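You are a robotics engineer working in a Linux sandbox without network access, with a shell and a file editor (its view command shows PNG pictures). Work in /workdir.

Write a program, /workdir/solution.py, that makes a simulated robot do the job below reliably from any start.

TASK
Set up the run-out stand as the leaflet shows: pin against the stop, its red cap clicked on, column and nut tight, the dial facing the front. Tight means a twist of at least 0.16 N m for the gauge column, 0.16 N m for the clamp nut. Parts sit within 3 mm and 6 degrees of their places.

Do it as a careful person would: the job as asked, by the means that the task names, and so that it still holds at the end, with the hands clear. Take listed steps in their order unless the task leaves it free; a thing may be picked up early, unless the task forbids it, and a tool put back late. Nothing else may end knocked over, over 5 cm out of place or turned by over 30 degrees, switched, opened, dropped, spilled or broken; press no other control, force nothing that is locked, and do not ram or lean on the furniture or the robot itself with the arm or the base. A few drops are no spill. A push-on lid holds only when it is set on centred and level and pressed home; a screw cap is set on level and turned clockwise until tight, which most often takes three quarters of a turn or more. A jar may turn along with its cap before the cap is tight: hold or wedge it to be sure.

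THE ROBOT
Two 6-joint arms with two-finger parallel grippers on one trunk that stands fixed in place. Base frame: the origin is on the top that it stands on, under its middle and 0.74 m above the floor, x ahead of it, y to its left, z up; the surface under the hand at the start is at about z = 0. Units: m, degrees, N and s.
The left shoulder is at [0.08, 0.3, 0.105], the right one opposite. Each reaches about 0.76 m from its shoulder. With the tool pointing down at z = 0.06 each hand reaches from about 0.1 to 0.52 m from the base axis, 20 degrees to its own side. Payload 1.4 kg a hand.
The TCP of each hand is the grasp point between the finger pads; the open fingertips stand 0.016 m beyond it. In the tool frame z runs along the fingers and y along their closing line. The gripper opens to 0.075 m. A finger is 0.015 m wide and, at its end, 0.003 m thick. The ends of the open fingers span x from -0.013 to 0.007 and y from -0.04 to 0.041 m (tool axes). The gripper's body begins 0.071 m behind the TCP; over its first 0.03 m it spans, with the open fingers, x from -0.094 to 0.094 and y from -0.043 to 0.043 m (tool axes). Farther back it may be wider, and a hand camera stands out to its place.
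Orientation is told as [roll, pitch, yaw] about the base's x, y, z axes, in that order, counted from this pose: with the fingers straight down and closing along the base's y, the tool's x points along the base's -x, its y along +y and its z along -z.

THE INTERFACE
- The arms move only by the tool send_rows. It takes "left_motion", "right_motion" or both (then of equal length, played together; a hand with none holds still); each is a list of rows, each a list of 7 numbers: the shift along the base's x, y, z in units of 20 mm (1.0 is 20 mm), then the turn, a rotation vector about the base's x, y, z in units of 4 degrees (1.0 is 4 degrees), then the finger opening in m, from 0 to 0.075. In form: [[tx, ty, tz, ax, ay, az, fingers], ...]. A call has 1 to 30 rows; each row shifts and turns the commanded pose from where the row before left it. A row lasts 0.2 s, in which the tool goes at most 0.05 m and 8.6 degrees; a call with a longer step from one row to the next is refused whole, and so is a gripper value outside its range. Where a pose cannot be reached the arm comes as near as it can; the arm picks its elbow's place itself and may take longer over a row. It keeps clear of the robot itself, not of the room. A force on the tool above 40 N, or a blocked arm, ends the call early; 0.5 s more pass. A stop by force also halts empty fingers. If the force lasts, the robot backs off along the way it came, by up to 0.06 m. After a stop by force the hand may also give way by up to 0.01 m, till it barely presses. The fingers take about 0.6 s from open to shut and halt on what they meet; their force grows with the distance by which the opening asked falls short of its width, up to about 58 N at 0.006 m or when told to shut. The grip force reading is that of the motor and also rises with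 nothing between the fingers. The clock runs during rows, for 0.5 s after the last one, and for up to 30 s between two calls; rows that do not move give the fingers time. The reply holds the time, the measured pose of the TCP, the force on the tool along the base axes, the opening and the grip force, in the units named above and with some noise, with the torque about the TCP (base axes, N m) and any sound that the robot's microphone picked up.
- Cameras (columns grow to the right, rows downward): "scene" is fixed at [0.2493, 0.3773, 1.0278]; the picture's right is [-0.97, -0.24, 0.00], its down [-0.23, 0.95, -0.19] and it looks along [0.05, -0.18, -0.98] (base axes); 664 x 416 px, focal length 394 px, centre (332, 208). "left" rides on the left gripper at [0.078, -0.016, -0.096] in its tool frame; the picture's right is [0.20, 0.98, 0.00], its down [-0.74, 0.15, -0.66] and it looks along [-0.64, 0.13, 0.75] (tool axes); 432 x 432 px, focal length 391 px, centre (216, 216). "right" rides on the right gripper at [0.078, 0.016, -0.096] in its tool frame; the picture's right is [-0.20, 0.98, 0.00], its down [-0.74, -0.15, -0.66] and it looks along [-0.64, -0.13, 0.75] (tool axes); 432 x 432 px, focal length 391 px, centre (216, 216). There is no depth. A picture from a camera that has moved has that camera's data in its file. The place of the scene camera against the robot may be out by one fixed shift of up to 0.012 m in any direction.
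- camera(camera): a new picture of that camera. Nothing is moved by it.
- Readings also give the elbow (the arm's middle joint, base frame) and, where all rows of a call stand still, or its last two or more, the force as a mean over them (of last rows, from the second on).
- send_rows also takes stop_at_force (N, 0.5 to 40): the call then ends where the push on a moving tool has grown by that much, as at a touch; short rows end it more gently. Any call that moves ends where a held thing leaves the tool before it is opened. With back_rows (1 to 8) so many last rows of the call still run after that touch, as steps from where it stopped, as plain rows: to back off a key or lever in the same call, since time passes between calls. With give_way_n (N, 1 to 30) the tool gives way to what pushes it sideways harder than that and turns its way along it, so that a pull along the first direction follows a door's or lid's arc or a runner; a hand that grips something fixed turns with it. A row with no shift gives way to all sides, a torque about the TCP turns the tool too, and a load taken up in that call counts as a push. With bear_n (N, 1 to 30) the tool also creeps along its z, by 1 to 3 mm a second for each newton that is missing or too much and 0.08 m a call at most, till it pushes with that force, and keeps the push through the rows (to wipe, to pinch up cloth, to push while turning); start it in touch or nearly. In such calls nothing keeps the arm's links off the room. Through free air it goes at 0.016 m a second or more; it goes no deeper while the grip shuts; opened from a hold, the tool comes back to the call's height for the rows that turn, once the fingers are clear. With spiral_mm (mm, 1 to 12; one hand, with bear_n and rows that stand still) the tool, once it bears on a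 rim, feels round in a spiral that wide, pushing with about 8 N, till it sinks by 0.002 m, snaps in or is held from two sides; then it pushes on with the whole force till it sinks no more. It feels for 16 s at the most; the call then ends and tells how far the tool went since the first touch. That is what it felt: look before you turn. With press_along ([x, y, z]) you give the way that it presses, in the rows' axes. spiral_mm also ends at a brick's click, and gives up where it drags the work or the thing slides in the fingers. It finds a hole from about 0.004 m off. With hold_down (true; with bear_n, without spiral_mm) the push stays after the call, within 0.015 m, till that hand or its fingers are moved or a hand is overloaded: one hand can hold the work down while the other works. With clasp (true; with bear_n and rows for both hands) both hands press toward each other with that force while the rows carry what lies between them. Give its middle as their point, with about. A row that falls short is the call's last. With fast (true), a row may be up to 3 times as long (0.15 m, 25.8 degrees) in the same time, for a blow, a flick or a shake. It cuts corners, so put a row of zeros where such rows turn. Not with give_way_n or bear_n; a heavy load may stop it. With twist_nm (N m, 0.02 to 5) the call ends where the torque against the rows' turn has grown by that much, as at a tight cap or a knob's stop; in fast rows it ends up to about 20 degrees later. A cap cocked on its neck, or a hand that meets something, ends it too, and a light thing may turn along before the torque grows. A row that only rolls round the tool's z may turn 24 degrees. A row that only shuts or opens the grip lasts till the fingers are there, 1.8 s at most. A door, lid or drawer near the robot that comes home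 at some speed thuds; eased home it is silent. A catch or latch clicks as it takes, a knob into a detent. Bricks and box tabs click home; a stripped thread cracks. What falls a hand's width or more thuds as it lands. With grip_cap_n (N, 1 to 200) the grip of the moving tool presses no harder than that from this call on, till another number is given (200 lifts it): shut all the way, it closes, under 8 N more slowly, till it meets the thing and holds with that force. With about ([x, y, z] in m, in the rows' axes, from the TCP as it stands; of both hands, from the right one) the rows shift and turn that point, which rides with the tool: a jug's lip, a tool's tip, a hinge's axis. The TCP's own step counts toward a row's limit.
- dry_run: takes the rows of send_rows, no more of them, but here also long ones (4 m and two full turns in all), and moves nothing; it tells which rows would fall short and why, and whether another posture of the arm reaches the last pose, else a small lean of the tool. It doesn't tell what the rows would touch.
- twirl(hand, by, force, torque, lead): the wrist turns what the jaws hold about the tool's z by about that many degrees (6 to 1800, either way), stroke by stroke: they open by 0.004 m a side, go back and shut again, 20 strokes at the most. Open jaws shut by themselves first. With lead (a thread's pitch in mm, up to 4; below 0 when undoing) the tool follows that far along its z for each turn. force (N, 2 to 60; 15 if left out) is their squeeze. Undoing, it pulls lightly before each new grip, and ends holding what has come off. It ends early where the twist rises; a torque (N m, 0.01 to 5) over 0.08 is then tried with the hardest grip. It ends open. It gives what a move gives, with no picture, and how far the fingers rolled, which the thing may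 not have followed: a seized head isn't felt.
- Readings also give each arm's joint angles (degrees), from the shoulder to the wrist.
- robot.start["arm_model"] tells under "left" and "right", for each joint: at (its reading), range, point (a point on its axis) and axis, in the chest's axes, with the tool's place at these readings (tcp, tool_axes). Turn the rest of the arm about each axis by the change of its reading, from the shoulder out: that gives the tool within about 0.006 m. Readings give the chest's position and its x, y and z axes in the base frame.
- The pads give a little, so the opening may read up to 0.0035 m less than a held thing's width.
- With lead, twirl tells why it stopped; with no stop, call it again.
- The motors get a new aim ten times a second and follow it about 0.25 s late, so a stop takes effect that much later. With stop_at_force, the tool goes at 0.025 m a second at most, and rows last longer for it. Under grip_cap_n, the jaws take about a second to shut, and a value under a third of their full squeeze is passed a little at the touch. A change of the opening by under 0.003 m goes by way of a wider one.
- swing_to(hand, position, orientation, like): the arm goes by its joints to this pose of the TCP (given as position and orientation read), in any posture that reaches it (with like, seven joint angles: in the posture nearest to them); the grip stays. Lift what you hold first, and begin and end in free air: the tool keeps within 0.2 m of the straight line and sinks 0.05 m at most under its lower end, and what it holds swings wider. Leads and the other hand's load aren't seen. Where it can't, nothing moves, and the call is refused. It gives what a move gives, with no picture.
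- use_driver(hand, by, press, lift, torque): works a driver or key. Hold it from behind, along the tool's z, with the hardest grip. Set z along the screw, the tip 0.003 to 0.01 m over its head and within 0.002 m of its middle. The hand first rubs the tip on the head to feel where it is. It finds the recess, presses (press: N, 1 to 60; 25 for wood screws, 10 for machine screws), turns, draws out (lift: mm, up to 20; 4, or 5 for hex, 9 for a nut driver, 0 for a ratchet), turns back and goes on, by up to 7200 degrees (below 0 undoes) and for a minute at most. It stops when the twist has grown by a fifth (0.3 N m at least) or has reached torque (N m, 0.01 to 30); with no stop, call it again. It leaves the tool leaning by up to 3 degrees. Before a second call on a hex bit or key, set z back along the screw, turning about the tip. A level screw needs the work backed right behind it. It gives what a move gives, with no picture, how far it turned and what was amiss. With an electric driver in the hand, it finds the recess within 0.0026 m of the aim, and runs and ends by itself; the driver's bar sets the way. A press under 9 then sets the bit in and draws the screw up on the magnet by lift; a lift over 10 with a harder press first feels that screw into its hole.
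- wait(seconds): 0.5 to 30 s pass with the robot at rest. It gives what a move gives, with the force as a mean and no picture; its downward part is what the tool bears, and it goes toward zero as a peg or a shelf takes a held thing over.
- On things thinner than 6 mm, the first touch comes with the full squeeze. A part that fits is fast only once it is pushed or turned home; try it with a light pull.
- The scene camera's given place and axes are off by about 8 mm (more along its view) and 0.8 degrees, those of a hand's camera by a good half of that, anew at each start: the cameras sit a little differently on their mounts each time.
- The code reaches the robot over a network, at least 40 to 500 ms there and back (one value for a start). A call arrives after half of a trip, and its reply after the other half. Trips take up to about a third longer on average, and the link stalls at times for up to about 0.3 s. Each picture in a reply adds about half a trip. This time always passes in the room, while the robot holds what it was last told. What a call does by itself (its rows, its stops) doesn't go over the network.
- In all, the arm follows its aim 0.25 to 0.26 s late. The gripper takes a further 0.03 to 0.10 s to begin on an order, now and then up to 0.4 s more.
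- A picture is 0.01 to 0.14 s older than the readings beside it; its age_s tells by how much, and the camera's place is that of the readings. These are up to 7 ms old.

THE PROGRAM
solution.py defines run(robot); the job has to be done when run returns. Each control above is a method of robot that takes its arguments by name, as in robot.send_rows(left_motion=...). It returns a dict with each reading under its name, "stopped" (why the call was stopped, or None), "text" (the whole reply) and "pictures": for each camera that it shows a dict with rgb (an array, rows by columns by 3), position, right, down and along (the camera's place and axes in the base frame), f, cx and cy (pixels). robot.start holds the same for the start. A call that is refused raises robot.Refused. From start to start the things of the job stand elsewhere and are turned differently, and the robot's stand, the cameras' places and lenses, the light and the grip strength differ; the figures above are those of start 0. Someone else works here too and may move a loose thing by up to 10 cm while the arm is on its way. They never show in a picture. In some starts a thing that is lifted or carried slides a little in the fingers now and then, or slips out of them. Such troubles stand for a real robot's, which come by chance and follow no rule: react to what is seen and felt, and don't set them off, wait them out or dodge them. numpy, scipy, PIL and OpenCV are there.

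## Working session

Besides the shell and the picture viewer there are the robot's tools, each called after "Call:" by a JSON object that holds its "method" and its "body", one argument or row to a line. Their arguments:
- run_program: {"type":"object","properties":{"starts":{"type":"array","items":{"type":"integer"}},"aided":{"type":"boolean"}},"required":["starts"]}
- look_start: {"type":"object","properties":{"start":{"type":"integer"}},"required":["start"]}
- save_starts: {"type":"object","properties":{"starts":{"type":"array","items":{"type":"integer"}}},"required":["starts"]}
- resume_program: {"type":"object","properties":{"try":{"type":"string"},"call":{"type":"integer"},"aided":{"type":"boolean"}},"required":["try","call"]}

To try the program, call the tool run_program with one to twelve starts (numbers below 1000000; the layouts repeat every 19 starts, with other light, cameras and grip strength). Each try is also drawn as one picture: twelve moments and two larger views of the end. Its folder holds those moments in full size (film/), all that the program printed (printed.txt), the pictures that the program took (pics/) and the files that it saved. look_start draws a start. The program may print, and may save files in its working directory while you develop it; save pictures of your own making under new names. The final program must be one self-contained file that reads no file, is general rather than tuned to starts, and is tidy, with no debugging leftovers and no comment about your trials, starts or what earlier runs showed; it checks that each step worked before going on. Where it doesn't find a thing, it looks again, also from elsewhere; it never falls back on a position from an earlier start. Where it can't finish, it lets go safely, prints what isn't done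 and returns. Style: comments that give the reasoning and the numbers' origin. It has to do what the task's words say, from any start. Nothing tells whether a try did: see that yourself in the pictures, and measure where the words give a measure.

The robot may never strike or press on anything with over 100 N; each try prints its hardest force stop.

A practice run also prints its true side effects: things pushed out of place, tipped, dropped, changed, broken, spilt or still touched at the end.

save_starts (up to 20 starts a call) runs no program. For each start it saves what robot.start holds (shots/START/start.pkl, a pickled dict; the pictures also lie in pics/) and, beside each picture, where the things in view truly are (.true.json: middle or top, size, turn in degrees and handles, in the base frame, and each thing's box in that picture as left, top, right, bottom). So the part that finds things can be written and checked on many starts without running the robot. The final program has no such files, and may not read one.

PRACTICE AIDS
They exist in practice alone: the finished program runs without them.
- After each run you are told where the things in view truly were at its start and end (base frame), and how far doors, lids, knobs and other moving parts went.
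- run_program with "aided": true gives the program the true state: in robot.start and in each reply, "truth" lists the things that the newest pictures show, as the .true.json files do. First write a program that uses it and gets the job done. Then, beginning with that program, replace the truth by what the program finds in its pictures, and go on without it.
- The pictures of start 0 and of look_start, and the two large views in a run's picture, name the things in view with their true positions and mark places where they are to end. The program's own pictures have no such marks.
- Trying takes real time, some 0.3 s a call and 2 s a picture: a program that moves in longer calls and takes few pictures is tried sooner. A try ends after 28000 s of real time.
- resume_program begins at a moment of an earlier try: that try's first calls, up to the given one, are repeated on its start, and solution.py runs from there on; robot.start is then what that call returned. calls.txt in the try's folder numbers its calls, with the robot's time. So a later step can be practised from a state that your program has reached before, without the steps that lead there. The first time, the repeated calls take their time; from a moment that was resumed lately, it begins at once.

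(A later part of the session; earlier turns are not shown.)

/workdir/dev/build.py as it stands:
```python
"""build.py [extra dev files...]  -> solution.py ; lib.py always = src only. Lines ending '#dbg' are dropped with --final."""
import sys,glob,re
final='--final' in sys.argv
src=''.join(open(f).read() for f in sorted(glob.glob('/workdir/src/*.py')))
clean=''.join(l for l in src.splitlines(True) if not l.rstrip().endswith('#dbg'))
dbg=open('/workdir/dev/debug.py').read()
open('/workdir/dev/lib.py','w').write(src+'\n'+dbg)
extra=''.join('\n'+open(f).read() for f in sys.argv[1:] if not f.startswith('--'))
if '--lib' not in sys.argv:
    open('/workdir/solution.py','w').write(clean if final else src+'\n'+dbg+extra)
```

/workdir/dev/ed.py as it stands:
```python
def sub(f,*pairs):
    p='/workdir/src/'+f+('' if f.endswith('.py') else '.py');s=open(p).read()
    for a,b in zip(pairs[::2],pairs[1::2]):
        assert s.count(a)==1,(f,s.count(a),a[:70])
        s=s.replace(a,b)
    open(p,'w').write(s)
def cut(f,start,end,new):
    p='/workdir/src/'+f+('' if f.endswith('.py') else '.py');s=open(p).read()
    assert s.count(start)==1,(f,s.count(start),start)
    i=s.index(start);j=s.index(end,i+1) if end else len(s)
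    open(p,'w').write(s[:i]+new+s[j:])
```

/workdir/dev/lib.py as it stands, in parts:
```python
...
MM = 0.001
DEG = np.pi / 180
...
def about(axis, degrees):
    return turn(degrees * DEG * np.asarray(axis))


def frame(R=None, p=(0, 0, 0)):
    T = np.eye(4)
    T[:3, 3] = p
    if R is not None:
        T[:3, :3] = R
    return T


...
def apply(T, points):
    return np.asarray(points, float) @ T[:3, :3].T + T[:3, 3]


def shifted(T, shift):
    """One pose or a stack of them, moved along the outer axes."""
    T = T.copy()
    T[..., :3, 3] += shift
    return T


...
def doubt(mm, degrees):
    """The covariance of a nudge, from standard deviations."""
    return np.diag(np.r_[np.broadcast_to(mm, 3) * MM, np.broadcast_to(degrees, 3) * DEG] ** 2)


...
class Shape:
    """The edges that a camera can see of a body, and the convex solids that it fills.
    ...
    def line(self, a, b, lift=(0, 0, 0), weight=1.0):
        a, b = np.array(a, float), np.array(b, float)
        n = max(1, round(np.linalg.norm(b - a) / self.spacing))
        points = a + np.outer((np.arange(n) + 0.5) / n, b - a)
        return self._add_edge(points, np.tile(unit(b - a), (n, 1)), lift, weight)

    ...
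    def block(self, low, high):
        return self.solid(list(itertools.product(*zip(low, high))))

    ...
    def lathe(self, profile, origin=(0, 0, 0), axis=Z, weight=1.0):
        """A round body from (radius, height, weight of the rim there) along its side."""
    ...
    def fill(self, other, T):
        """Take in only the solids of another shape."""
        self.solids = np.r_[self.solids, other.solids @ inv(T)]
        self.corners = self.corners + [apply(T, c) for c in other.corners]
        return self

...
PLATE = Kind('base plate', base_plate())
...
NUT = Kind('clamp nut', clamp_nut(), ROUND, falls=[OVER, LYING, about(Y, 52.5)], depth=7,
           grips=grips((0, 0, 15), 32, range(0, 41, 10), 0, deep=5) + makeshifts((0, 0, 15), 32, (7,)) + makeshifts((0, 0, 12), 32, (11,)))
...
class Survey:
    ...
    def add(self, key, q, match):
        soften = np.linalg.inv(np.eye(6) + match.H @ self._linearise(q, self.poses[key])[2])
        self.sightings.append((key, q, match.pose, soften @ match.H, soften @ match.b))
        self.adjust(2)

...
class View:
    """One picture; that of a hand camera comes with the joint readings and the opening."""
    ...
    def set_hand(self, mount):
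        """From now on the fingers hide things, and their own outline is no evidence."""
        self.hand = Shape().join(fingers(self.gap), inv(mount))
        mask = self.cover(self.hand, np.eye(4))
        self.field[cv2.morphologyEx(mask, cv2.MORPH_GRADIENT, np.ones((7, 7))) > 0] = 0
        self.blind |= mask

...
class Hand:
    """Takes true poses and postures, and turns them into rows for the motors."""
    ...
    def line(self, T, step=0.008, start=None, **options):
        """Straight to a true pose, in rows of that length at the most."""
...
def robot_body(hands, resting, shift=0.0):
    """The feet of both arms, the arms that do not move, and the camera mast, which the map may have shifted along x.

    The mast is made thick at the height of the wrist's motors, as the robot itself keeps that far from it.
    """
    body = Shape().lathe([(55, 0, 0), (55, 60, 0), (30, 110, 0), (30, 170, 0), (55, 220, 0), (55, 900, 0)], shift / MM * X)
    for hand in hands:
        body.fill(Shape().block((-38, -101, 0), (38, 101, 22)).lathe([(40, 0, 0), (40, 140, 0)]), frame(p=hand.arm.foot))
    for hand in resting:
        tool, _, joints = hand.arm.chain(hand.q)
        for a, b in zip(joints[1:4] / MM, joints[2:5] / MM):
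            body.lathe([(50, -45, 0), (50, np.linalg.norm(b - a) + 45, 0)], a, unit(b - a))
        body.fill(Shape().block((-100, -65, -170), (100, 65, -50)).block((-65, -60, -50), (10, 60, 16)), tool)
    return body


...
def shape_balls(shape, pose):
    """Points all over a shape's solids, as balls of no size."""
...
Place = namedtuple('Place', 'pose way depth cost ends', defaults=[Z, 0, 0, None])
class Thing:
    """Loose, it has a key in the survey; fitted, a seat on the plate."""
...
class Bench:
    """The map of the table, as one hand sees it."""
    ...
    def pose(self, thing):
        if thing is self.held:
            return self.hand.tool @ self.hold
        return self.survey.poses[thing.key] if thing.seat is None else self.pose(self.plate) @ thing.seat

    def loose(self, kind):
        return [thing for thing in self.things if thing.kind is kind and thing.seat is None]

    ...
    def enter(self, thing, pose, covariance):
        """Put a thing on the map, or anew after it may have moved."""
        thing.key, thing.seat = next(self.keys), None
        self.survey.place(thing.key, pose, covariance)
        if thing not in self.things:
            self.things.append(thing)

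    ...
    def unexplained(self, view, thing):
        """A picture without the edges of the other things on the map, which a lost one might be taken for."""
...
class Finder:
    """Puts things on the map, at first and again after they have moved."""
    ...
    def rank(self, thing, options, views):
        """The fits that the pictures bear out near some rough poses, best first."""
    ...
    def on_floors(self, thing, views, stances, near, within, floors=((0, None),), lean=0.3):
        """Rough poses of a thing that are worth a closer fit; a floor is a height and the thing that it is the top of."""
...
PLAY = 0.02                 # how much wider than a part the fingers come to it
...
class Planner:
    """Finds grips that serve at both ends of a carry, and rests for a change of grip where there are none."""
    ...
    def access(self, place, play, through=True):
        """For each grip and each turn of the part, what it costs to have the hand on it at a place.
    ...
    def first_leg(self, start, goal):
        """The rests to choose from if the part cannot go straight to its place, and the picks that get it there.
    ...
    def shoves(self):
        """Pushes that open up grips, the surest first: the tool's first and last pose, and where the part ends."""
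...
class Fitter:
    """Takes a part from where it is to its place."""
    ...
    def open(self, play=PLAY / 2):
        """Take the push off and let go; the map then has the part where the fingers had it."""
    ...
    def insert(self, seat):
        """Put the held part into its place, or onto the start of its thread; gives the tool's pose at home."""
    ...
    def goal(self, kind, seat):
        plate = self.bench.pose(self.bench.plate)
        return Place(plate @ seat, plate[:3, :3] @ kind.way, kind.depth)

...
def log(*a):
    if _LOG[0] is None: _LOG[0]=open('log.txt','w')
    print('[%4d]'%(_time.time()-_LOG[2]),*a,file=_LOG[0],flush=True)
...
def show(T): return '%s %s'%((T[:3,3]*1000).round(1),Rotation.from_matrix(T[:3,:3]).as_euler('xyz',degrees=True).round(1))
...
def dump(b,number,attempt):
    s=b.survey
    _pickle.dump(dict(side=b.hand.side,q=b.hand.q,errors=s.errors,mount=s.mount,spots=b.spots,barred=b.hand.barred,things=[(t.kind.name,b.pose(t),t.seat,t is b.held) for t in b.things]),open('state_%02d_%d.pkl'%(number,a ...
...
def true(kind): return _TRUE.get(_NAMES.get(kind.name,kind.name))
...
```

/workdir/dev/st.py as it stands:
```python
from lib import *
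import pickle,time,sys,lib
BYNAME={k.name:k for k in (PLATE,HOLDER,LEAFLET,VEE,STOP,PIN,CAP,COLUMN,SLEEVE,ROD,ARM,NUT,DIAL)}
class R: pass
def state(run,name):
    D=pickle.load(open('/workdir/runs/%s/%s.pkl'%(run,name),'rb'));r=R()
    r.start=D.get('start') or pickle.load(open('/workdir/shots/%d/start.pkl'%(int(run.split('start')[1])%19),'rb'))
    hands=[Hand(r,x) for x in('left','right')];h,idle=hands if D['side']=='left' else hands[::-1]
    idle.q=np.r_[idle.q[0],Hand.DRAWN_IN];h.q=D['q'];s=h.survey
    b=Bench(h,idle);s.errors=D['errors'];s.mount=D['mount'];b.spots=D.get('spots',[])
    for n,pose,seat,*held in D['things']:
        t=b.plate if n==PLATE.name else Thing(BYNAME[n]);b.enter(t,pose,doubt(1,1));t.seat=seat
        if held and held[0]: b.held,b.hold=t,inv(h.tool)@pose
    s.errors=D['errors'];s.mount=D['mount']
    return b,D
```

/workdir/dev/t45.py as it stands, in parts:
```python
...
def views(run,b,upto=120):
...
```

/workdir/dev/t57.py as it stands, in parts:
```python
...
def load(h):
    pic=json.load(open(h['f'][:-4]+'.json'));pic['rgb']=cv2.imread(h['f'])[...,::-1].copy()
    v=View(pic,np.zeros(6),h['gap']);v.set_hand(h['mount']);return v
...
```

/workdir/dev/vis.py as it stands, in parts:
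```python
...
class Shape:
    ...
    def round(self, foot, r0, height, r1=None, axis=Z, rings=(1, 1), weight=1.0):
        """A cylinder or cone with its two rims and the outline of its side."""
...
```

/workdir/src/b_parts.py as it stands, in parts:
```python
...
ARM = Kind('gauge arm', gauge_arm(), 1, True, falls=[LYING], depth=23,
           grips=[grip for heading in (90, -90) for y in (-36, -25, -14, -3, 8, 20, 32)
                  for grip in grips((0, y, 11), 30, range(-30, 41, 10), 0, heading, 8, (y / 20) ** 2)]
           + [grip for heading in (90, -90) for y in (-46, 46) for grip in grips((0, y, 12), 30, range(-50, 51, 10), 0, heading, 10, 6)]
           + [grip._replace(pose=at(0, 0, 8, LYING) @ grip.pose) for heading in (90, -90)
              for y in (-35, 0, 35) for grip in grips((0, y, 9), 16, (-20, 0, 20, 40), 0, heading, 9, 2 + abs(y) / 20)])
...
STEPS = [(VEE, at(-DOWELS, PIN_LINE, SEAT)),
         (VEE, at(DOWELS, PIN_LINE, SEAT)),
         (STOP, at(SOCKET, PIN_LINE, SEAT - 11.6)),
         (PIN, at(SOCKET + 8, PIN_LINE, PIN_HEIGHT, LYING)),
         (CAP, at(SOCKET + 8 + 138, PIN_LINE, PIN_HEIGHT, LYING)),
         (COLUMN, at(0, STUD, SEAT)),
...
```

```bash
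cd /workdir; sed -n 470,760p src/h_fitter.py
```

```text
                # A hard push against the pin's face would only lever the stop out of its socket.
                entered = self.slide(home, way, depth, 10, 0.003) < 0.003
                if entered and not hand.snapped:        # it snaps at about 15 N; till then the arm bends
                    self.slide(home, way, 0, 25, -0.012)
                log('  insert red cap', step, entered, hand.snapped)  #dbg
                if hand.snapped:
                    self.capped = True
                    return
                hand.line(shifted(hand.tool, 0.004 * way))
                if entered:
                    raise Setback('the cap does not click')
        raise Setback('the cap does not go over the pin')

    def push_home(self, out):
        """Push the capped pin, which has slid that far out, back against the stop with the shut fingertips."""
        bench, hand = self.bench, self.hand
        face = bench.pose(bench.plate) @ dict(STEPS)[CAP] @ frame(p=2 * CAP.middle)
        tips = np.array([face @ turn @ frame(about(Y, tilt) @ DOWN) @ at(0, 0, -FINGER[0, 0])
                         for turn in CAP.turns for tilt in (-60, -45, -30, 30, 45, 60)])
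        first, last = shifted(tips, (out + 0.008) * face[:3, 2]), shifted(tips, -0.002 * face[:3, 2])     # more would tilt the stop
        space = bench.space(0, but=[thing for thing in bench.things if thing.kind in (PIN, CAP)])
        costs = space.cost(np.stack([first @ BACK, first, last], 1)) + abs(self.survey.motor_joints(last)[:, 4:]).sum(1)
        for i in [i for i in np.argsort(costs)[:8] if costs[i] < np.inf]:
            space, hand.opening = bench.space(), 0
            if space.go(first[i] @ BACK, then=[last[i]]):
                log('  push home %.1f' % (out / MM), show(inv(face) @ last[i]))  #dbg
                self.exit = first[i] @ BACK
                hand.settle(first[i], within=0.001)
                hand.line(last[i], 0.002)
                log('   pushed', hand.force)  #dbg
                hand.line(first[i], 0.003)
                return self.withdraw()

    def screw(self, axis):
        """Turn the held part clockwise about the z of its seat, stroke by stroke, until it is tight."""
        bench, hand, thing, hold, width = self.bench, self.hand, self.bench.held, self.bench.hold, self.hand.width

        def tool(degrees, level):
            return axis @ frame(about(Z, degrees), level * Z) @ inv(hold)

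        def arc(start, end, level, lead=0.0):
            turns = np.linspace(start, end, 2 + int(abs(end - start) / 7))[1:]
            return self.survey.motor_joints(np.array([tool(a, level + lead * (a - start) / 360) for a in turns]))

        level, steps = apply(inv(axis), apply(hand.tool, hold[:3, 3]))[2], np.arange(6, self.STROKE + 1, 6)
        space = bench.space(width + PLAY, False, [thing])
        forth, back = (np.cumprod(space.cost(np.array([[tool(sense * a, level), tool(sense * a, 0)] for a in steps])) < 2.5).sum() * 6
                       for sense in (-1, 1))
        while forth > 0 and hand.objection(arc(0, -forth, level)):
            forth -= 12
        back = min(back, self.STROKE - forth)
        while back > 0 and hand.objection(arc(0, back, level)):
            back -= 12
        log('  strokes', forth, back, 'level %.1f' % (level / MM))  #dbg
        start, total, press, stopped, tight = 0, 0, 0.003, '', False
        while not tight and total < 10 * 360 and forth + back > 40:     # neither thread has more than six turns
            try:
                before, twist = stopped, self.TWIST[thing.kind]
                stopped = hand.follow(arc(start, -forth, level - press, self.PITCH), twist_nm=twist) or ''
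                now = inv(axis) @ hand.tool @ hold
                turned = (start - bearing(now[:3, 0]) + 30) % 360 - 30
                # Friction in the wrist stops a stroke now and then. At the seat the stop comes again at once
                # with the next grip, and the part holds against the hand as that eases back.
                tight = 'torque' in before and 'torque' in stopped and turned < 28 and hand.moment[2] < -0.12
                log('   stroke', stopped[:60], 'turned %.0f' % turned, show(now), hand.force, hand.moment)  #dbg
            finally:        # what is on its thread cannot be drawn out
                self.open(0.014)
            hand.resume()
            level, press, total = max(0, level - self.PITCH * turned / 360), 0.0015, total + max(turned, 60)
            hand.must(arc(start - turned, 0 if tight else back, level))
            self.exit, start = hand.tool @ BACK, back
            if not tight:
                hand.settle(tool(start, level), hold[:3, 3], 0.001, 2)
                self.close(thing, width)
                bench.held = thing
        if not tight:
            self.open()
            raise Setback('the %s does not get tight' % thing.kind.name)

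    def measure(self, view, thing, seat):
        """The match of a part that should be at a seat, with its pose on the plate, and how far off that looks."""
        kind = thing.kind
        plate = inv(self.survey.camera(view.q)) @ self.plate_here(view, SWINGING)
        match = view.match(kind.shape, plate @ seat, leeway(kind, seat), self.bench.screens(view, [thing]))
        if match: log('  seat', kind.name, 'score %.2f len %d' % (match.score, match.length), 'off %.1f' % (view.apart(kind.shape, plate @ seat, match.pose) / MM), six(offset(plate @ seat, match.pose)), snap('seat', view, [(kind.shape, match.pose)]))  #dbg
        if match and match.score > self.bench.SURE:
            return match._replace(pose=inv(plate) @ match.pose), view.apart(kind.shape, plate @ seat, match.pose)
        return None, np.inf

    def locate(self, thing, seat):
        """A part's pose on the plate from pictures of either side, or None if they do not show it.

        For a part without play it is enough that one picture shows it at its seat.
        """
        bench, kind = self.bench, thing.kind
        weight, pulls, firm = np.linalg.inv(leeway(kind, seat)), [], kind not in (*SWINGING, CAP)
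        for heading in [None] * (firm and kind not in SCREWED) + [-45, 45]:      # from above, a height does not show
            middle = apply(bench.pose(bench.plate) @ seat, kind.middle)
            view = self.hand.look() if heading is None else bench.inspect(middle, heading, 55, 0.19 + kind.radius)
            match, off = self.measure(view, thing, seat) if view else (None, np.inf)
            if firm and off < give(kind):
                return seat
            if match and heading:
                soften = np.linalg.inv(np.eye(6) + match.H @ doubt(0.5, 0.4))      # the plate is only seen so well
                weight = weight + soften @ match.H
                pulls.append(soften @ (match.b + match.H @ offset(seat, match.pose)))
        if pulls: log('  located', kind.name, len(pulls), six(np.linalg.solve(weight, sum(pulls))), judge_one(bench, kind), [t[1] for k in SCREWED for t in true(k) or []])  #dbg
        return nudge(seat, np.linalg.solve(weight, sum(pulls))) if pulls else None

    def confirm(self, thing, seat):
        """See that a part sits at its seat, with a margin to the 3 mm and 6 degrees that are allowed."""
        bench, kind, seen = self.bench, thing.kind, self.locate(thing, seat)
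        if kind is CAP and seen is not None and seen[0, 3] - seat[0, 3] > 0.0014:
            self.push_home(seen[0, 3] - seat[0, 3])
            seen = self.locate(thing, seat)
        if seen is None:
            thing.seat = None
            raise Missing(thing)
        # The dial leans by some degrees in its hole whatever is done, which leaves less for a turn about its stem.
        shift, swing = (seen - seat)[:3] @ [*kind.middle, 1], np.linalg.norm(offset(seat, seen)[3:] * [1, 1, 1 + (kind is DIAL)])
        # Nothing lies deeper than its seat, and the pin no farther in than the stop lets it.
        shift = np.linalg.norm([max(0, shift[0]) if kind is CAP else shift[0], shift[1], max(0, shift[2])])
        if kind is ARM and shift < 0.006:       # its play is centred later, with the dial
            thing.seat = seen
        elif shift < (0.0018 if kind is DIAL else 0.0025) and swing < 5.5 * DEG:
            thing.seat = seat
        else:
            bench.enter(thing, bench.pose(bench.plate) @ seen, doubt(1, 1.5))
            raise Setback('the %s does not sit right' % kind.name)

    def centre(self, goal):
        """Swing the gauge arm by the dial in it until it looks straight, and let go with the tool at a pose.

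        The wrist is so soft that it takes a slowly growing push to overcome the arm's friction.
        """
        bench, hand, arm = self.bench, self.hand, self.bench.gauge_arm()
        stem, along = apply(bench.hold, 0.032 * Z), bench.pose(bench.plate)[:3, 0]      # where it sits in the hole
        goal, force = shifted(goal, (hand.tool - goal)[2, 3] * Z), 0.0
        for _ in range(20):
            hand.press(goal, stem, force * along)
            match, _ = self.measure(hand.look(), arm, arm.seat)
            # Where the camera does not show the arm, the readings have to do; they miss a dial that tilts in its hole.
            off = apply(match.pose, ARM_FRONT)[0] if match else (apply(hand.tool, stem) - apply(goal, stem)) @ along
            arm.seat = at(0, STUD, 0, about(Z, off / MM / (STUD - PIN_LINE) / DEG)) @ at(0, -STUD) @ dict(STEPS)[ARM]
            log('     centre %.2f off %.1f' % (force, off / MM), bool(match), six(difference(goal, hand.tool)), hand.force, judge_one(bench, ARM))  #dbg
            if abs(off) < 0.0007 or abs(force) > 10:
                break
            force -= np.sign(off) * np.clip(250 * abs(off), 0.4, 1)     # a newton moves the hand by 2 mm at the most
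        hand.line(goal, 0.002)
        self.open()

    def goal(self, kind, seat):
        plate = self.bench.pose(self.bench.plate)
        return Place(plate @ seat, plate[:3, :3] @ kind.way, kind.depth)

    def put_away(self, seat):
        """Lay the held part down where it can be taken anew."""
        thing = self.bench.held
        planner = Planner(self.bench, thing, thing.kind.grips)
        self.set_down(planner.rests(planner.setting(self.goal(thing.kind, seat)), False)[0])

    def take(self, thing, goal):
        """Get a part into the hand, with a grip that serves at its place; False if it was finished where it sat."""
        bench, hand, kind = self.bench, self.hand, thing.kind
        for _ in range(6):
            start, away = Place(bench.pose(thing), Z, bench.sunk(thing)), difference(goal.pose, bench.pose(thing))[:3]
            along = away @ goal.way
            partly_in = np.linalg.norm(away - along * goal.way) < 0.012 and -0.006 < along < goal.depth + 0.004
            if partly_in:
                start = Place(start.pose, goal.way, goal.depth - along)
            rests, picks = Planner(bench, thing, kind.grips).first_leg(start, goal)
            self.grasp(thing, picks, (start.depth + HOVER) * start.way)
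            gripped = hand.tool
            if partly_in and kind in SCREWED and self.slide(shifted(gripped, 0.008 * Z), -Z) > 0.003:       # a light pull
                hand.line(gripped)
                self.screw(frame(about(Z, bearing(bench.pose(thing)[:3, 0])), [*bench.pose(thing)[:2, 3], goal.pose[2, 3]]))
                return False
            if partly_in and kind is DIAL and along < 0.003 and alike(kind, start.pose, goal.pose, 0.022):
                self.centre(goal.pose @ inv(bench.hold))
                return False
            if start.depth and not partly_in:
                self.draw_out(start.depth)
            self.withdraw()
            if kind is ROD and start.depth:     # close over its hole, the rim would be taken for its foot
                bench.space().go(shifted(hand.tool, 0.03 * Z))
            self.check_hold(hand.look())
            if rests == []:
                return True
            self.set_down(bench.rests(thing) if rests is None else rests)
        raise Setback('no grip serves for the ' + kind.name)

    def fit(self, thing, seat):
        """Get a part to its seat, from wherever it lies or from the hand."""
        bench, hand, kind = self.bench, self.hand, thing.kind
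        if kind is DIAL and not bench.held:     # the nut has dragged the gauge arm round
            arm = bench.gauge_arm()
            seen = self.locate(arm, arm.seat)
            arm.seat = arm.seat if seen is None else seen
        out, *across = (inv(bench.pose(bench.plate)) @ bench.pose(thing) - seat)[:3, 3]
        if self.capped and kind in (PIN, CAP) and not bench.held and -0.004 < out < 0.04 and np.hypot(*across) < 0.005:
            self.push_home(max(out, 0))
        elif bench.held or self.take(thing, self.goal(kind, seat)):
            # The pin comes down clear of the stop, the dial where the gauge arm's hole is; then they are moved across.
            aside = bench.swing() if kind is DIAL else 0.003 * (kind is PIN)
            seat = seat @ self.bring([self.goal(kind, shifted(seat, aside * X))], True)[1]
            home = self.click_on(seat) if kind is CAP else self.insert(shifted(seat, aside * X))
            along = bench.pose(bench.plate)[:3, 0]
            if kind in SCREWED:
                self.screw(home @ bench.hold)
            elif kind is DIAL:
                self.centre(shifted(home, -aside * along))
            else:
                if kind is PIN:
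                    self.slide(shifted(hand.tool, -aside * along), along, 0, 5, -0.006)
                self.open()
        self.withdraw()
        self.confirm(thing, seat)
```

```bash
cd /workdir; python - <<'E'
import glob,re,numpy as np
rows=[]
tot=0
for f in sorted(glob.glob('runs/0[12]*_start*/log.txt')+glob.glob('runs/03*_start*/log.txt')):
    L=open(f).read().split('\n')
    if not any('STEP 8' in l for l in L): continue
    tot+=1
    first={}
    picked=set()
    for l in L:
        m=re.search(r'found (.+?) \[.*TRUE (\[\(.*\)\])',l)
        if m:
            try: t=eval(m.group(2))
            except: continue
            n=m.group(1)
            if n not in first: first[n]=t; continue
            if n in picked or n in('vee block',): continue
            d=np.array(t[0][0])-first[n][0][0]
            if np.linalg.norm(d)>0.012:
                rows.append((f[5:16],n,first[n][0][0],t[0][0],round(np.linalg.norm(d)*1000),t[0][1]-first[n][0][1])); first[n]=t
        m=re.search(r'pick (.+?) \[',l)
        if m: last=m.group(1)
        if 'gripped' in l: picked.add(last)
print(tot)
for r in rows: print(r)
E
```

```text
73
('022_start7/', 'gauge arm', [0.059, 0.143, 0.008], [0.087, 0.134, 0.008], 29, 4.0)
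('024_start5/', 'red cap', [0.171, -0.033, 0.009], [0.219, -0.064, 0.009], 57, 2.0)
('025_start11', 'gauge arm', [0.081, 0.135, 0.008], [0.158, 0.121, 0.008], 78, -345.0)
('025_start18', 'gauge arm', [0.113, 0.188, 0.008], [0.14, 0.227, 0.008], 47, -6.0)
('025_start2/', 'gauge arm', [0.128, 0.182, 0.008], [0.143, 0.203, 0.008], 26, 9.0)
('025_start2/', 'gauge arm', [0.143, 0.203, 0.008], [0.156, 0.229, 0.008], 29, 12.0)
('025_start2/', 'gauge arm', [0.156, 0.229, 0.008], [0.164, 0.257, 0.008], 29, 6.0)
('025_start7/', 'gauge arm', [0.059, 0.143, 0.008], [0.035, 0.141, 0.008], 24, 6.0)
('029_start11', 'gauge arm', [0.081, 0.135, 0.008], [0.16, 0.126, 0.008], 80, -335.0)
('029_start5/', 'gauge arm', [0.09, 0.109, 0.008], [0.082, 0.182, 0.008], 73, 13.0)
('029_start5/', 'gauge arm', [0.082, 0.182, 0.008], [0.103, 0.204, 0.008], 30, 1.0)
('029_start7/', 'gauge arm', [0.059, 0.143, 0.008], [0.137, 0.121, 0.008], 81, 4.0)
('029_start7/', 'holder', [0.528, 0.283, 0.023], [0.51, 0.205, 0.036], 81, -7.0)
('030_start11', 'gauge arm', [0.081, 0.135, 0.008], [0.13, 0.12, 0.008], 51, 12.0)
('030_start18', 'gauge arm', [0.113, 0.188, 0.008], [0.143, 0.19, 0.008], 30, 13.0)
('030_start7/', 'gauge arm', [0.059, 0.143, 0.008], [0.089, 0.143, 0.008], 30, -320.0)
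('031_start26', 'gauge arm', [0.059, 0.143, 0.008], [0.084, 0.142, 0.008], 25, -324.0)
('031_start30', 'gauge arm', [0.081, 0.135, 0.008], [0.102, 0.126, 0.008], 23, -338.0)
('032_start34', 'clamp nut', [0.466, -0.309, 0.01], [0.513, -0.264, 0.01], 65, 2.0)
('032_start37', 'gauge arm', [0.113, 0.188, 0.008], [0.029, 0.222, 0.008], 91, 8.0)
```

```bash
cd /workdir; python dev/build.py --lib; cat > dev/t70.py <<'E'
from st import *
b,D=state('032_start37','state_08_0')
arm=b.loose(ARM)[0]; P=b.pose(arm); print(show(P), apply(P,ARM.middle), b.hand.arm.foot, b.hand.arm.limits/DEG)
mid=apply(P,ARM.middle)
R=about(Z,8)
P2=frame(R@P[:3,:3]); P2=shifted(P2,np.array([0.029-0.002,0.222+0.003,0.008])-apply(P2,ARM.middle))
b.enter(arm,P2,doubt(1,1)); b.survey.errors=D['errors']
print(show(b.pose(arm)))
f=Fitter(b); goal=f.goal(ARM,dict(STEPS)[ARM])
pl=Planner(b,arm,ARM.grips)
t=time.time(); r,p=pl.first_leg(Place(b.pose(arm)),goal); print(len(p),time.time()-t)
t=time.time(); s=pl.shoves(); print(len(s),time.time()-t)
for a in s[:8]: print(show(a[0]),(a[1]-a[0])[:3,3]/MM,show(a[2]))
E
cd tmp; python ../dev/t70.py; cd ..; grep -n "ARM = \|ARM_\|def .*grips\|def flat" -A0 src/b_parts.py; sed -n '/^ARM = /,/^NUT/p' src/b_parts.py
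```

```text
[110.2 192.5  -0. ] [  0.1  -0.2 153.4] [0.11 0.19 0.01] [0.06 0.3  0.  ] [[-173.    148.  ]
 [ -88.    118.  ]
 [ -11.75  161.25]
 [ -74.24  101.76]
 [ -88.     88.  ]
 [-118.01  117.99]]
[ 27.  225.    0.1] [  0.1  -0.2 161.4]
0 0.05453038215637207
2 1.2724080085754395
[ -6.2 213.2  21.4] [180.    0.  -23.7] [ 40.32 -45.77   0.  ] [ 41.3 198.6   0.1] [   0.1   -0.2 -159.7]
[ -6.2 213.2  21.4] [180.    0.  -23.7] [ 20.49 -23.26   0.  ] [ 33.  216.    0.1] [  0.1  -0.2 177.9]
25:ARM_FRONT = MM * np.array([0, -40, 8])      # the middle of the gauge arm's hole for the dial
--
120:def grips(point, width, tilts, best, heading=0, deep=0, cost=0.0):
--
142:    def __init__(self, name, shape, folds=1, flips=False, colour=GREY, falls=(), grips=(), depth=0, way=Z):
--
194:ARM = Kind('gauge arm', gauge_arm(), 1, True, falls=[LYING], depth=23,
ARM = Kind('gauge arm', gauge_arm(), 1, True, falls=[LYING], depth=23,
           grips=[grip for heading in (90, -90) for y in (-36, -25, -14, -3, 8, 20, 32)
                  for grip in grips((0, y, 11), 30, range(-30, 41, 10), 0, heading, 8, (y / 20) ** 2)]
           + [grip for heading in (90, -90) for y in (-46, 46) for grip in grips((0, y, 12), 30, range(-50, 51, 10), 0, heading, 10, 6)]
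           + [grip._replace(pose=at(0, 0, 8, LYING) @ grip.pose) for heading in (90, -90)
              for y in (-35, 0, 35) for grip in grips((0, y, 9), 16, (-20, 0, 20, 40), 0, heading, 9, 2 + abs(y) / 20)])
NUT = Kind('clamp nut', clamp_nut(), ROUND, falls=[OVER, LYING, about(Y, 52.5)], depth=7,
```

```bash
cd /workdir; cat dev/t66.py; grep -n "def keep" -A14 dev/*.py | head -40
```

```text
# leaning search on saved views: t66.py files
from st import *
import glob
def one(f):
    try: D=pickle.load(open(f,'rb'))
    except Exception: return
    if not BYNAME[D['kind']].grips or len(D['views'])<2: return
    logs=[];lib.log=lambda *a:logs.append(' '.join(map(str,a)));lib.snap=lambda *a:0
    r=R();r.start=D['start'];hands=[Hand(r,x) for x in('left','right')];h,idle=hands if D['side']=='left' else hands[::-1]
    idle.q=np.r_[idle.q[0],Hand.DRAWN_IN];h.q=D['q'];s=h.survey;b=Bench(h,idle)
    for n,pose,seat in D['things']:
        t=b.plate if n==PLATE.name else Thing(BYNAME[n]);b.enter(t,pose,doubt(1,1));t.seat=seat
    s.errors=D['errors'];s.mount=D['mount'];views=[]
    for pic,q,gap in D['views'][:3]:
        v=View(pic,q,gap);v.set_hand(s.mount);views.append(v)
    F=Finder(b,np.array([.3,0,0]));thing=Thing(BYNAME[D['kind']]);kind=thing.kind;near=D['last'][:3,3]*[1,1,0]
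    floors=[(0,None)]+[(MM*top,o) for k,top in((PLATE,SEAT),(HOLDER,HOLDER_TOP)) for o in b.loose(k)]
    t0=time.time();vs=[b.unexplained(v,thing) for v in views]
    fits=F.rank(thing,F.on_floors(thing,vs,kind.leans,near,0.09,floors,7),vs)
    out=[]
    for x in fits[:3]:
        m=apply(x.pose,kind.middle);d=min(np.linalg.norm(m-t[0]) for t in D['true']) if D['true'] else np.nan
        out.append('%.2f d%.0f t%.0f'%(x.belief,d/MM,angle(x.pose[:3,2],Z)))
    print(f[14:],D['kind'],len(kind.leans),'true',[(round(np.linalg.norm((t[0]-near)[:2])/MM),t[2]) for t in D['true'] or []],out,'%.0fs'%(time.time()-t0),flush=True)
if __name__=='__main__':
    import multiprocessing as mp
    with mp.Pool(2) as p: p.map(one,sorted(sum([glob.glob('/workdir/runs/'+a) for a in sys.argv[1:]],[])),1)
dev/debug.py:39:def keep(b,thing,views,last,hints):
dev/debug.py-40-    s=b.survey
dev/debug.py-41-    _pickle.dump(dict(side=b.hand.side,start={k:v for k,v in b.hand.robot.start.items()},q=b.hand.q,errors=s.errors,mount=s.mount,kind=thing.kind.name,last=last,hints=hints,true=true(thing.kind),
dev/debug.py-42-      things=[(t.kind.name,b.pose(t),t.seat) for t in b.things if t is not thing],views=[(v.picture,v.q,v.gap) for v in views[:12]]),open('lost_%03d.pkl'%_LOG[1],'wb'))
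dev/debug.py-43-def judge(job):
dev/debug.py-44-    for c in ('scene',job.bench.hand.side): note_truth(job.robot.camera(camera=c))
dev/debug.py-45-    if not true(PLATE): return ''
dev/debug.py-46-    c,yaw,_=true(PLATE)[0];P=frame(about(Z,yaw),[c[0],c[1],0]);out=[]
dev/debug.py-47-    for kind,seat in STEPS:
dev/debug.py-48-        want=apply(seat,kind.middle)
dev/debug.py-49-        for c,y,t in true(kind) or []:
dev/debug.py-50-            d=(apply(inv(P),np.array(c))-want)*1000
dev/debug.py-51-            if np.linalg.norm(d)<40: out.append('%s %.1f%s'%(kind.name.split()[0 if kind in(DIAL,VEE) else 1],np.linalg.norm(d),'/%d/%d'%((y-yaw+180)%360-180,t) if kind in(ARM,DIAL) else ''))
dev/debug.py-52-    return 't=%.0f '%job.bench.hand.reply['time']+', '.join(out)
dev/debug.py-53-def judge_one(bench,kind):
--
dev/lib.py:2752:def keep(b,thing,views,last,hints):
dev/lib.py-2753-    s=b.survey
dev/lib.py-2754-    _pickle.dump(dict(side=b.hand.side,start={k:v for k,v in b.hand.robot.start.items()},q=b.hand.q,errors=s.errors,mount=s.mount,kind=thing.kind.name,last=last,hints=hints,true=true(thing.kind),
dev/lib.py-2755-      things=[(t.kind.name,b.pose(t),t.seat) for t in b.things if t is not thing],views=[(v.picture,v.q,v.gap) for v in views[:12]]),open('lost_%03d.pkl'%_LOG[1],'wb'))
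dev/lib.py-2756-def judge(job):
dev/lib.py-2757-    for c in ('scene',job.bench.hand.side): note_truth(job.robot.camera(camera=c))
dev/lib.py-2758-    if not true(PLATE): return ''
dev/lib.py-2759-    c,yaw,_=true(PLATE)[0];P=frame(about(Z,yaw),[c[0],c[1],0]);out=[]
dev/lib.py-2760-    for kind,seat in STEPS:
dev/lib.py-2761-        want=apply(seat,kind.middle)
dev/lib.py-2762-        for c,y,t in true(kind) or []:
dev/lib.py-2763-            d=(apply(inv(P),np.array(c))-want)*1000
dev/lib.py-2764-            if np.linalg.norm(d)<40: out.append('%s %.1f%s'%(kind.name.split()[0 if kind in(DIAL,VEE) else 1],np.linalg.norm(d),'/%d/%d'%((y-yaw+180)%360-180,t) if kind in(ARM,DIAL) else ''))
dev/lib.py-2765-    return 't=%.0f '%job.bench.hand.reply['time']+', '.join(out)
dev/lib.py-2766-def judge_one(bench,kind):
--
dev/x1.py:13:    def keep(name,v): views.append((name,v.picture,v.q,v.gap))
dev/x1.py-14-    TB=truth_pose(B);S=base_plate()
dev/x1.py-15-    sv.place('b',TB,doubt([15,15,0.5],[0.2,0.2,3]))
dev/x1.py-16-    def visit(target,az,el,dist):
dev/x1.py-17-        toward=about(Z,bearing(target-h.arm.foot)+180+az)@np.array([np.sin(el*DEG),0,np.cos(el*DEG)])
dev/x1.py-18-        t0=_time.time()
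dev/x1.py-19-        for P in sp.viewpoints(target,toward,dist)[:3]:
dev/x1.py-20-            try:
```

```bash
cd /workdir; cat > dev/t71.py <<'E'
from st import *
D=pickle.load(open('/workdir/runs/032_start37/lost_131.pkl','rb'))
ims=[np.ascontiguousarray(p['rgb']) for p,q,g in D['views']]
while len(ims)%4: ims.append(0*ims[0])
from PIL import Image
Image.fromarray(np.vstack([np.hstack(ims[i:i+4]) for i in range(0,len(ims),4)])).save('m.png')
for p,q,g in D['views']: print((q/DEG).round())
E
cd tmp; python ../dev/t71.py
```

```text
[-60. -30. 113.  96.   3. -17.]
[-61. -30. 113.  95.   3. -18.]
[-65. -34. 115.  97.   4.  83.]
[-56. -31. 113.  96.   3. -74.]
[-52. -17. 108.  98.   7. -24.]
[-91. -35. 100.  99. -10. 110.]
[-73. -35. 100.  99. -10. 110.]
[-55. -35. 100.  99. -10. 111.]
[-37. -35. 100.  99. -10. 110.]
[-20. -35.  99.  99. -10. 109.]
[ -1. -35.  99.  99. -10. 110.]
[ 17. -35. 100.  99. -10. 110.]
```

View /workdir/tmp/m.png

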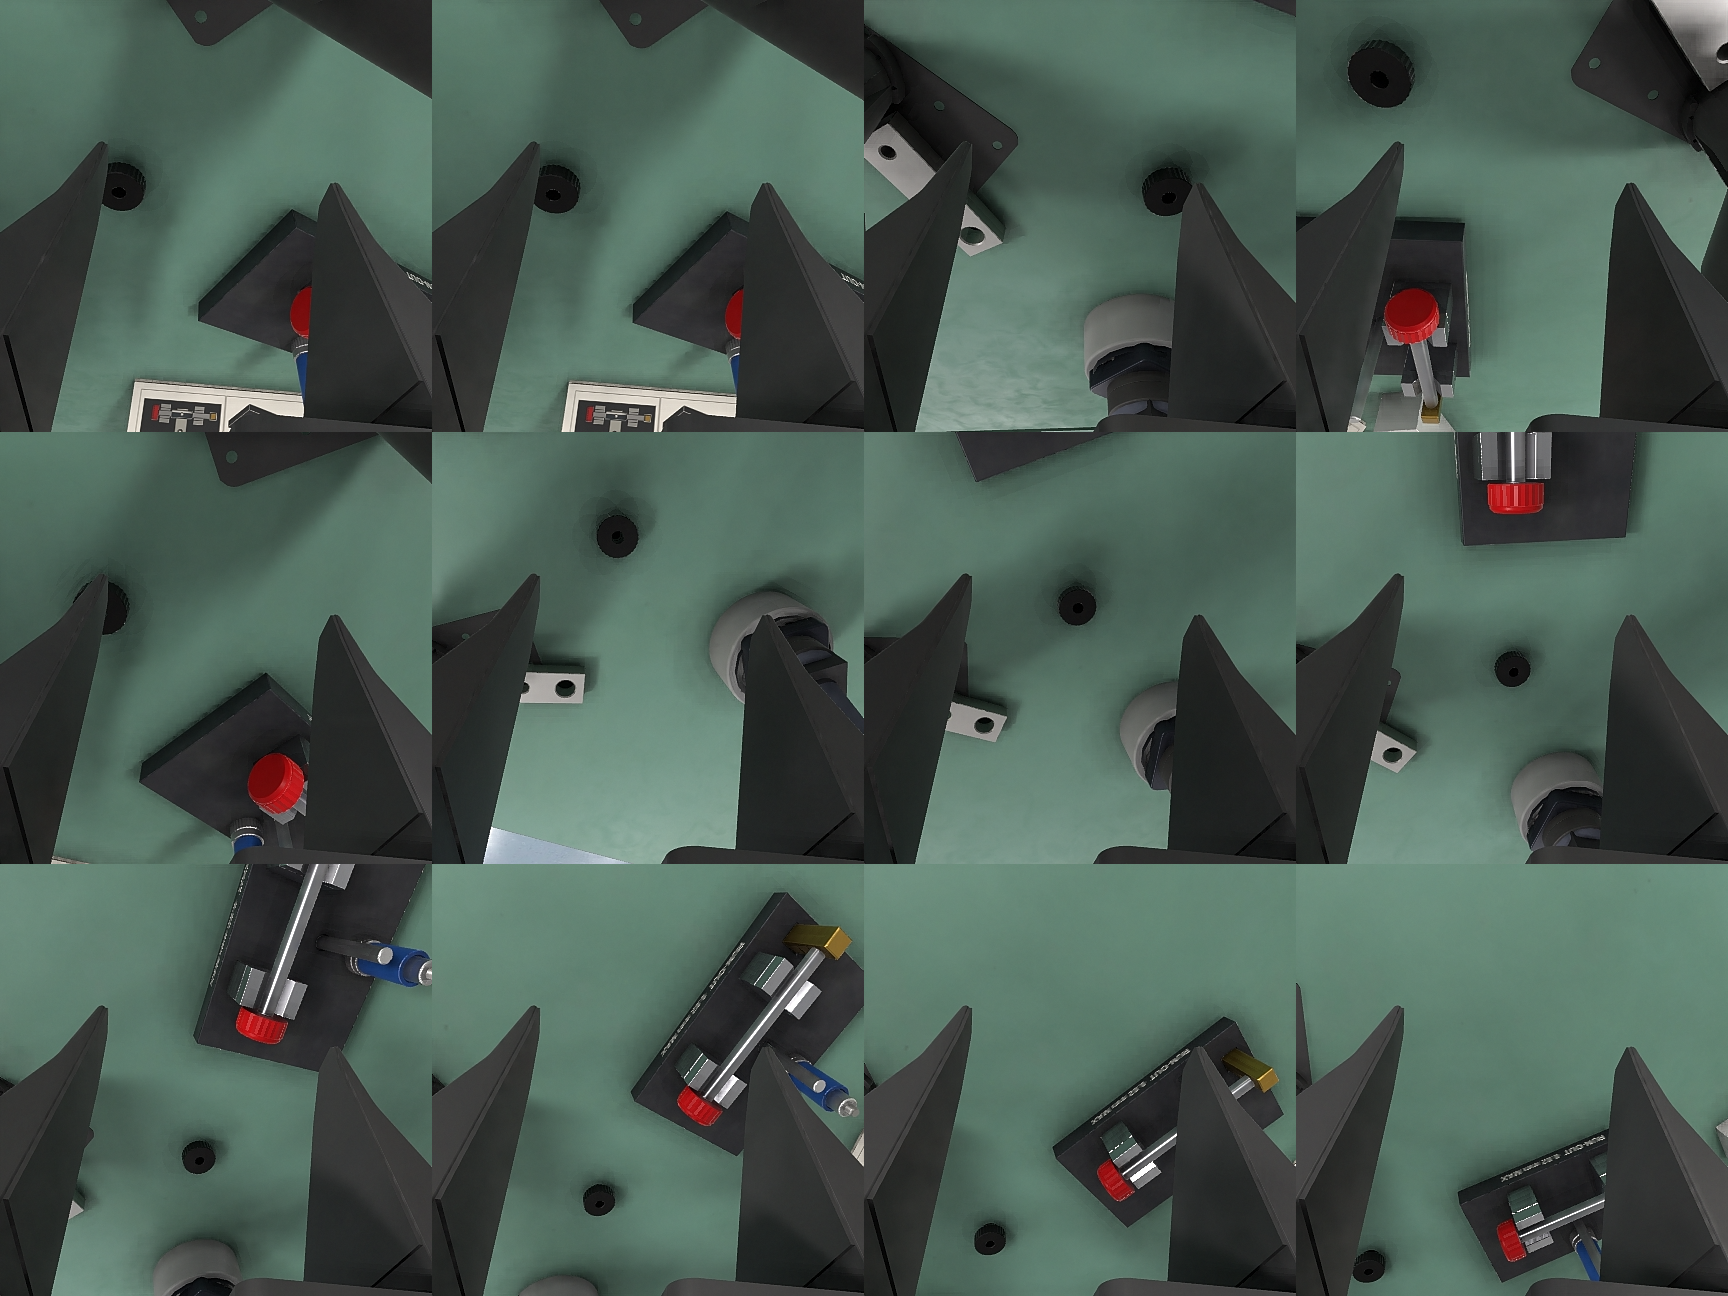

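```bash
cd /workdir; python - <<'E'
import json,glob
for i in range(19):
    t=json.load(open(glob.glob('shots/%d/pics/*scene*.true.json'%i)[0]))
    t=t if isinstance(t,list) else t.get('things',t)
    print(i,[(x['name'],x.get('middle') or x.get('top'),x.get('turn') or x.get('turn_deg')) for x in t if x['name'] in('gauge arm',)] or (str(t)[:300] if i==0 else None))
E
cat > dev/t72.py <<'E'
# which poses of the gauge arm in the pocket can be got out, by the planner's own predictions
from st import *
lib.log=lambda *a:None
def trial(seed):
    rng=np.random.default_rng(seed)
    b,D=state('032_start37','state_08_0'); arm=b.loose(ARM)[0]
    b.things=[t for t in b.things if t.kind is not NUT]
    for _ in range(1000):
        m=np.array([rng.uniform(-0.02,0.16),rng.uniform(0.06,0.27),0.008]); yaw=rng.uniform(0,360)
        P=frame(about(Z,yaw)); P=shifted(P,m-apply(P,ARM.middle))
        pts=shape_balls(ARM.shape,P)[:,:3]
        if np.hypot(*pts[:,:2].T).min()>0.057 and np.hypot(*(pts-b.hand.arm.foot)[:,:2].T).min()>0.04: break
    n=0
    while True:
        b.enter(arm,P,doubt(1,1)); b.survey.errors=D['errors']
        pl=Planner(b,arm,ARM.grips)
        c=min(pl.access(Place(P),p).min() for p in (PLAY,0.35*PLAY))
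        if c<np.inf: return (*m[:2],yaw,n)
        s=pl.shoves()
        if not s or n==5: return (*m[:2],yaw,-1-n)
        P=s[0][2]; n+=1
if __name__=='__main__':
    import multiprocessing as mp, collections
    with mp.Pool(2) as p: R=p.map(trial,range(int(sys.argv[1])),4)
    print(collections.Counter(r[3] for r in R))
    im=np.full((800,800,3),255,np.uint8); px=lambda x,y:(int(750-y*2400),int(600-x*2400))
    cv2.circle(im,px(0,0),int(.055*2400),(0,0,0),2); cv2.circle(im,px(.06,.3),int(.04*2400),(0,0,0),2); cv2.rectangle(im,px(.022,.2),px(.098,.4),(0,0,0),1)
    for x,y,yaw,n in R:
        d=0.012*about(Z,yaw)[:2,1]; col=(0,160,0) if n==0 else (255,0,0) if n>0 else (0,0,255)
        cv2.line(im,px(x-d[0],y-d[1]),px(x+d[0],y+d[1]),col,2)
        if n not in(0,1,-1): cv2.putText(im,str(n),px(x,y),0,0.5,(0,0,0))
    cv2.imwrite('m.png',im); pickle.dump(R,open('pocket.pkl','wb'))
E
cd tmp; time python ../dev/t72.py 300
```

```text
0 [('gauge arm', None, None)]
1 [('gauge arm', None, None)]
2 [('gauge arm', None, None)]
3 [('gauge arm', None, None)]
4 [('gauge arm', None, None)]
5 [('gauge arm', None, None)]
6 [('gauge arm', None, None)]
7 [('gauge arm', None, None)]
8 [('gauge arm', None, None)]
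9 [('gauge arm', None, None)]
10 [('gauge arm', None, None)]
11 [('gauge arm', None, None)]
12 [('gauge arm', None, None)]
13 [('gauge arm', None, None)]
14 [('gauge arm', None, None)]
15 [('gauge arm', None, None)]
16 [('gauge arm', None, None)]
17 [('gauge arm', None, None)]
18 [('gauge arm', None, None)]
Counter({0: 249, 1: 40, -1: 6, -2: 3, 2: 1, -3: 1})
real	1m48.059s
user	3m30.505s
sys	0m0.763s
```

View /workdir/tmp/m.png

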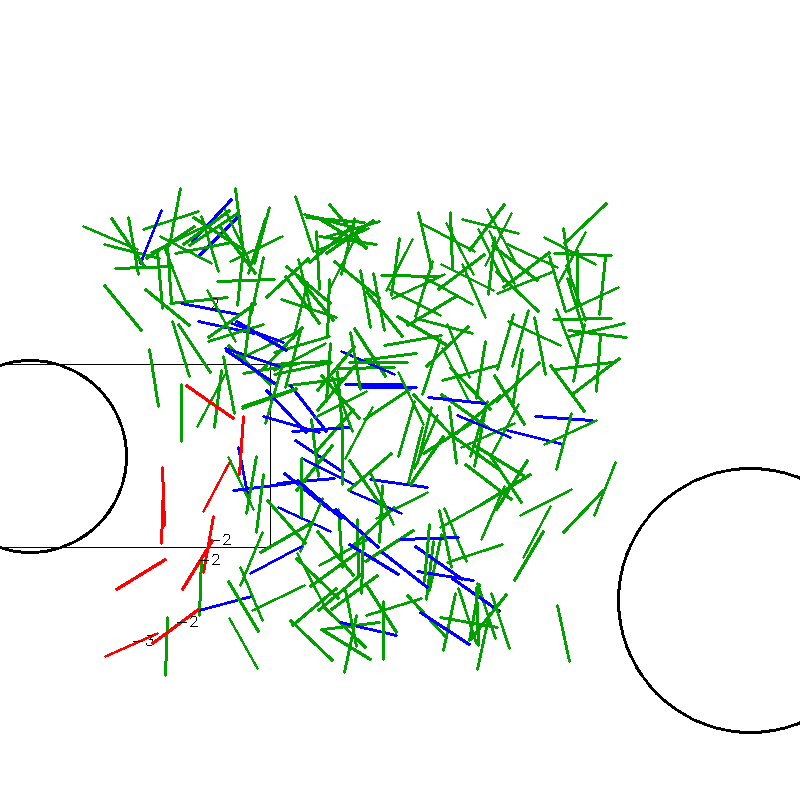

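```bash
cd /workdir; python - <<'E'
import sys; sys.path.insert(0,'dev')
from ed import *
sub('e_hand','''        body.fill(Shape().block((-38, -101, 0), (38, 101, 22)).lathe([(40, 0, 0), (40, 140, 0)]), frame(p=hand.arm.foot))
    for hand in resting:
''','''        body.lathe([(40, 0, 0), (40, 140, 0)], hand.arm.foot / MM)
    for hand in resting:        # the working arm's foot plate is left out: it is so thin that a part may lie across it
        body.fill(Shape().block((-38, -101, 0), (38, 101, 22)), frame(p=hand.arm.foot))
''')
E
python dev/build.py --lib; cat > dev/t73.py <<'E'
# replay of anyhow's ranking on saved views: t73.py file nviews within
from st import *
D=pickle.load(open('/workdir/runs/'+sys.argv[1],'rb'))
lib.log=print;lib.snap=lambda *a:0
r=R();r.start=D['start'];hands=[Hand(r,x) for x in('left','right')];h,idle=hands if D['side']=='left' else hands[::-1]
idle.q=np.r_[idle.q[0],Hand.DRAWN_IN];h.q=D['q'];s=h.survey;b=Bench(h,idle)
for n,pose,seat in D['things']:
    t=b.plate if n==PLATE.name else Thing(BYNAME[n]);b.enter(t,pose,doubt(1,1));t.seat=seat
s.errors=D['errors'];s.mount=D['mount'];views=[]
for pic,q,gap in D['views']:
    v=View(pic,q,gap);v.set_hand(s.mount);views.append(v)
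F=Finder(b,np.array([.3,0,0]));thing=Thing(BYNAME[D['kind']]);kind=thing.kind;near=D['last'][:3,3]*[1,1,0]
print(D['true'])
for n,near_,within,lean in (2,near,.17,.3),(5,near,.17,.3),(5,near,.17,8),(12,h.arm.foot,.66,5):
    vs=[b.unexplained(v,thing) for v in views[:n]]
    opts=F.on_floors(thing,vs,kind.stances,near_,within,lean=lean)
    print([(apply(o[0],kind.middle)/MM).round().tolist() for o in opts[:6]])
    fits=F.rank(thing,opts,vs)
E
cd tmp; python ../dev/t73.py 032_start37/lost_131.pkl
```

```text
[([0.029, 0.222, 0.008], 160.0, 0)]
[[131.0, 264.0, 15.0], [128.0, 264.0, 15.0], [106.0, 250.0, 15.0], [116.0, 260.0, 15.0], [120.0, 264.0, 15.0], [106.0, 246.0, 15.0]]
 rank gauge arm 2 8 [0.44, 0.43, 0.43, 0.43] [118.4 247.   11.6] [167.6  82.  -73.6]
[[58.0, 250.0, 15.0], [48.0, 215.0, 15.0], [44.0, 215.0, 15.0], [25.0, 224.0, 8.0], [131.0, 264.0, 15.0], [128.0, 264.0, 15.0]]
 rank gauge arm 5 14 [0.72, 0.46, 0.42, 0.35] [ 23.9 224.2   0.4] [  1.4  -0.9 161.4]
[[58.0, 250.0, 15.0], [48.0, 215.0, 15.0], [44.0, 215.0, 15.0], [25.0, 224.0, 8.0], [131.0, 264.0, 15.0], [128.0, 264.0, 15.0]]
 rank gauge arm 5 14 [0.72, 0.62, 0.48, 0.36] [ 23.8 224.2   0.4] [  1.6  -1.1 161.5]
[[25.0, 224.0, 8.0], [18.0, 227.0, 8.0], [28.0, 220.0, 8.0], [58.0, 250.0, 15.0], [36.0, 217.0, 8.0], [48.0, 215.0, 15.0]]
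 rank gauge arm 12 14 [0.78, 0.78, 0.58, 0.58] [ 23.8 224.2   0.4] [  1.6  -1.1 161.5]
```

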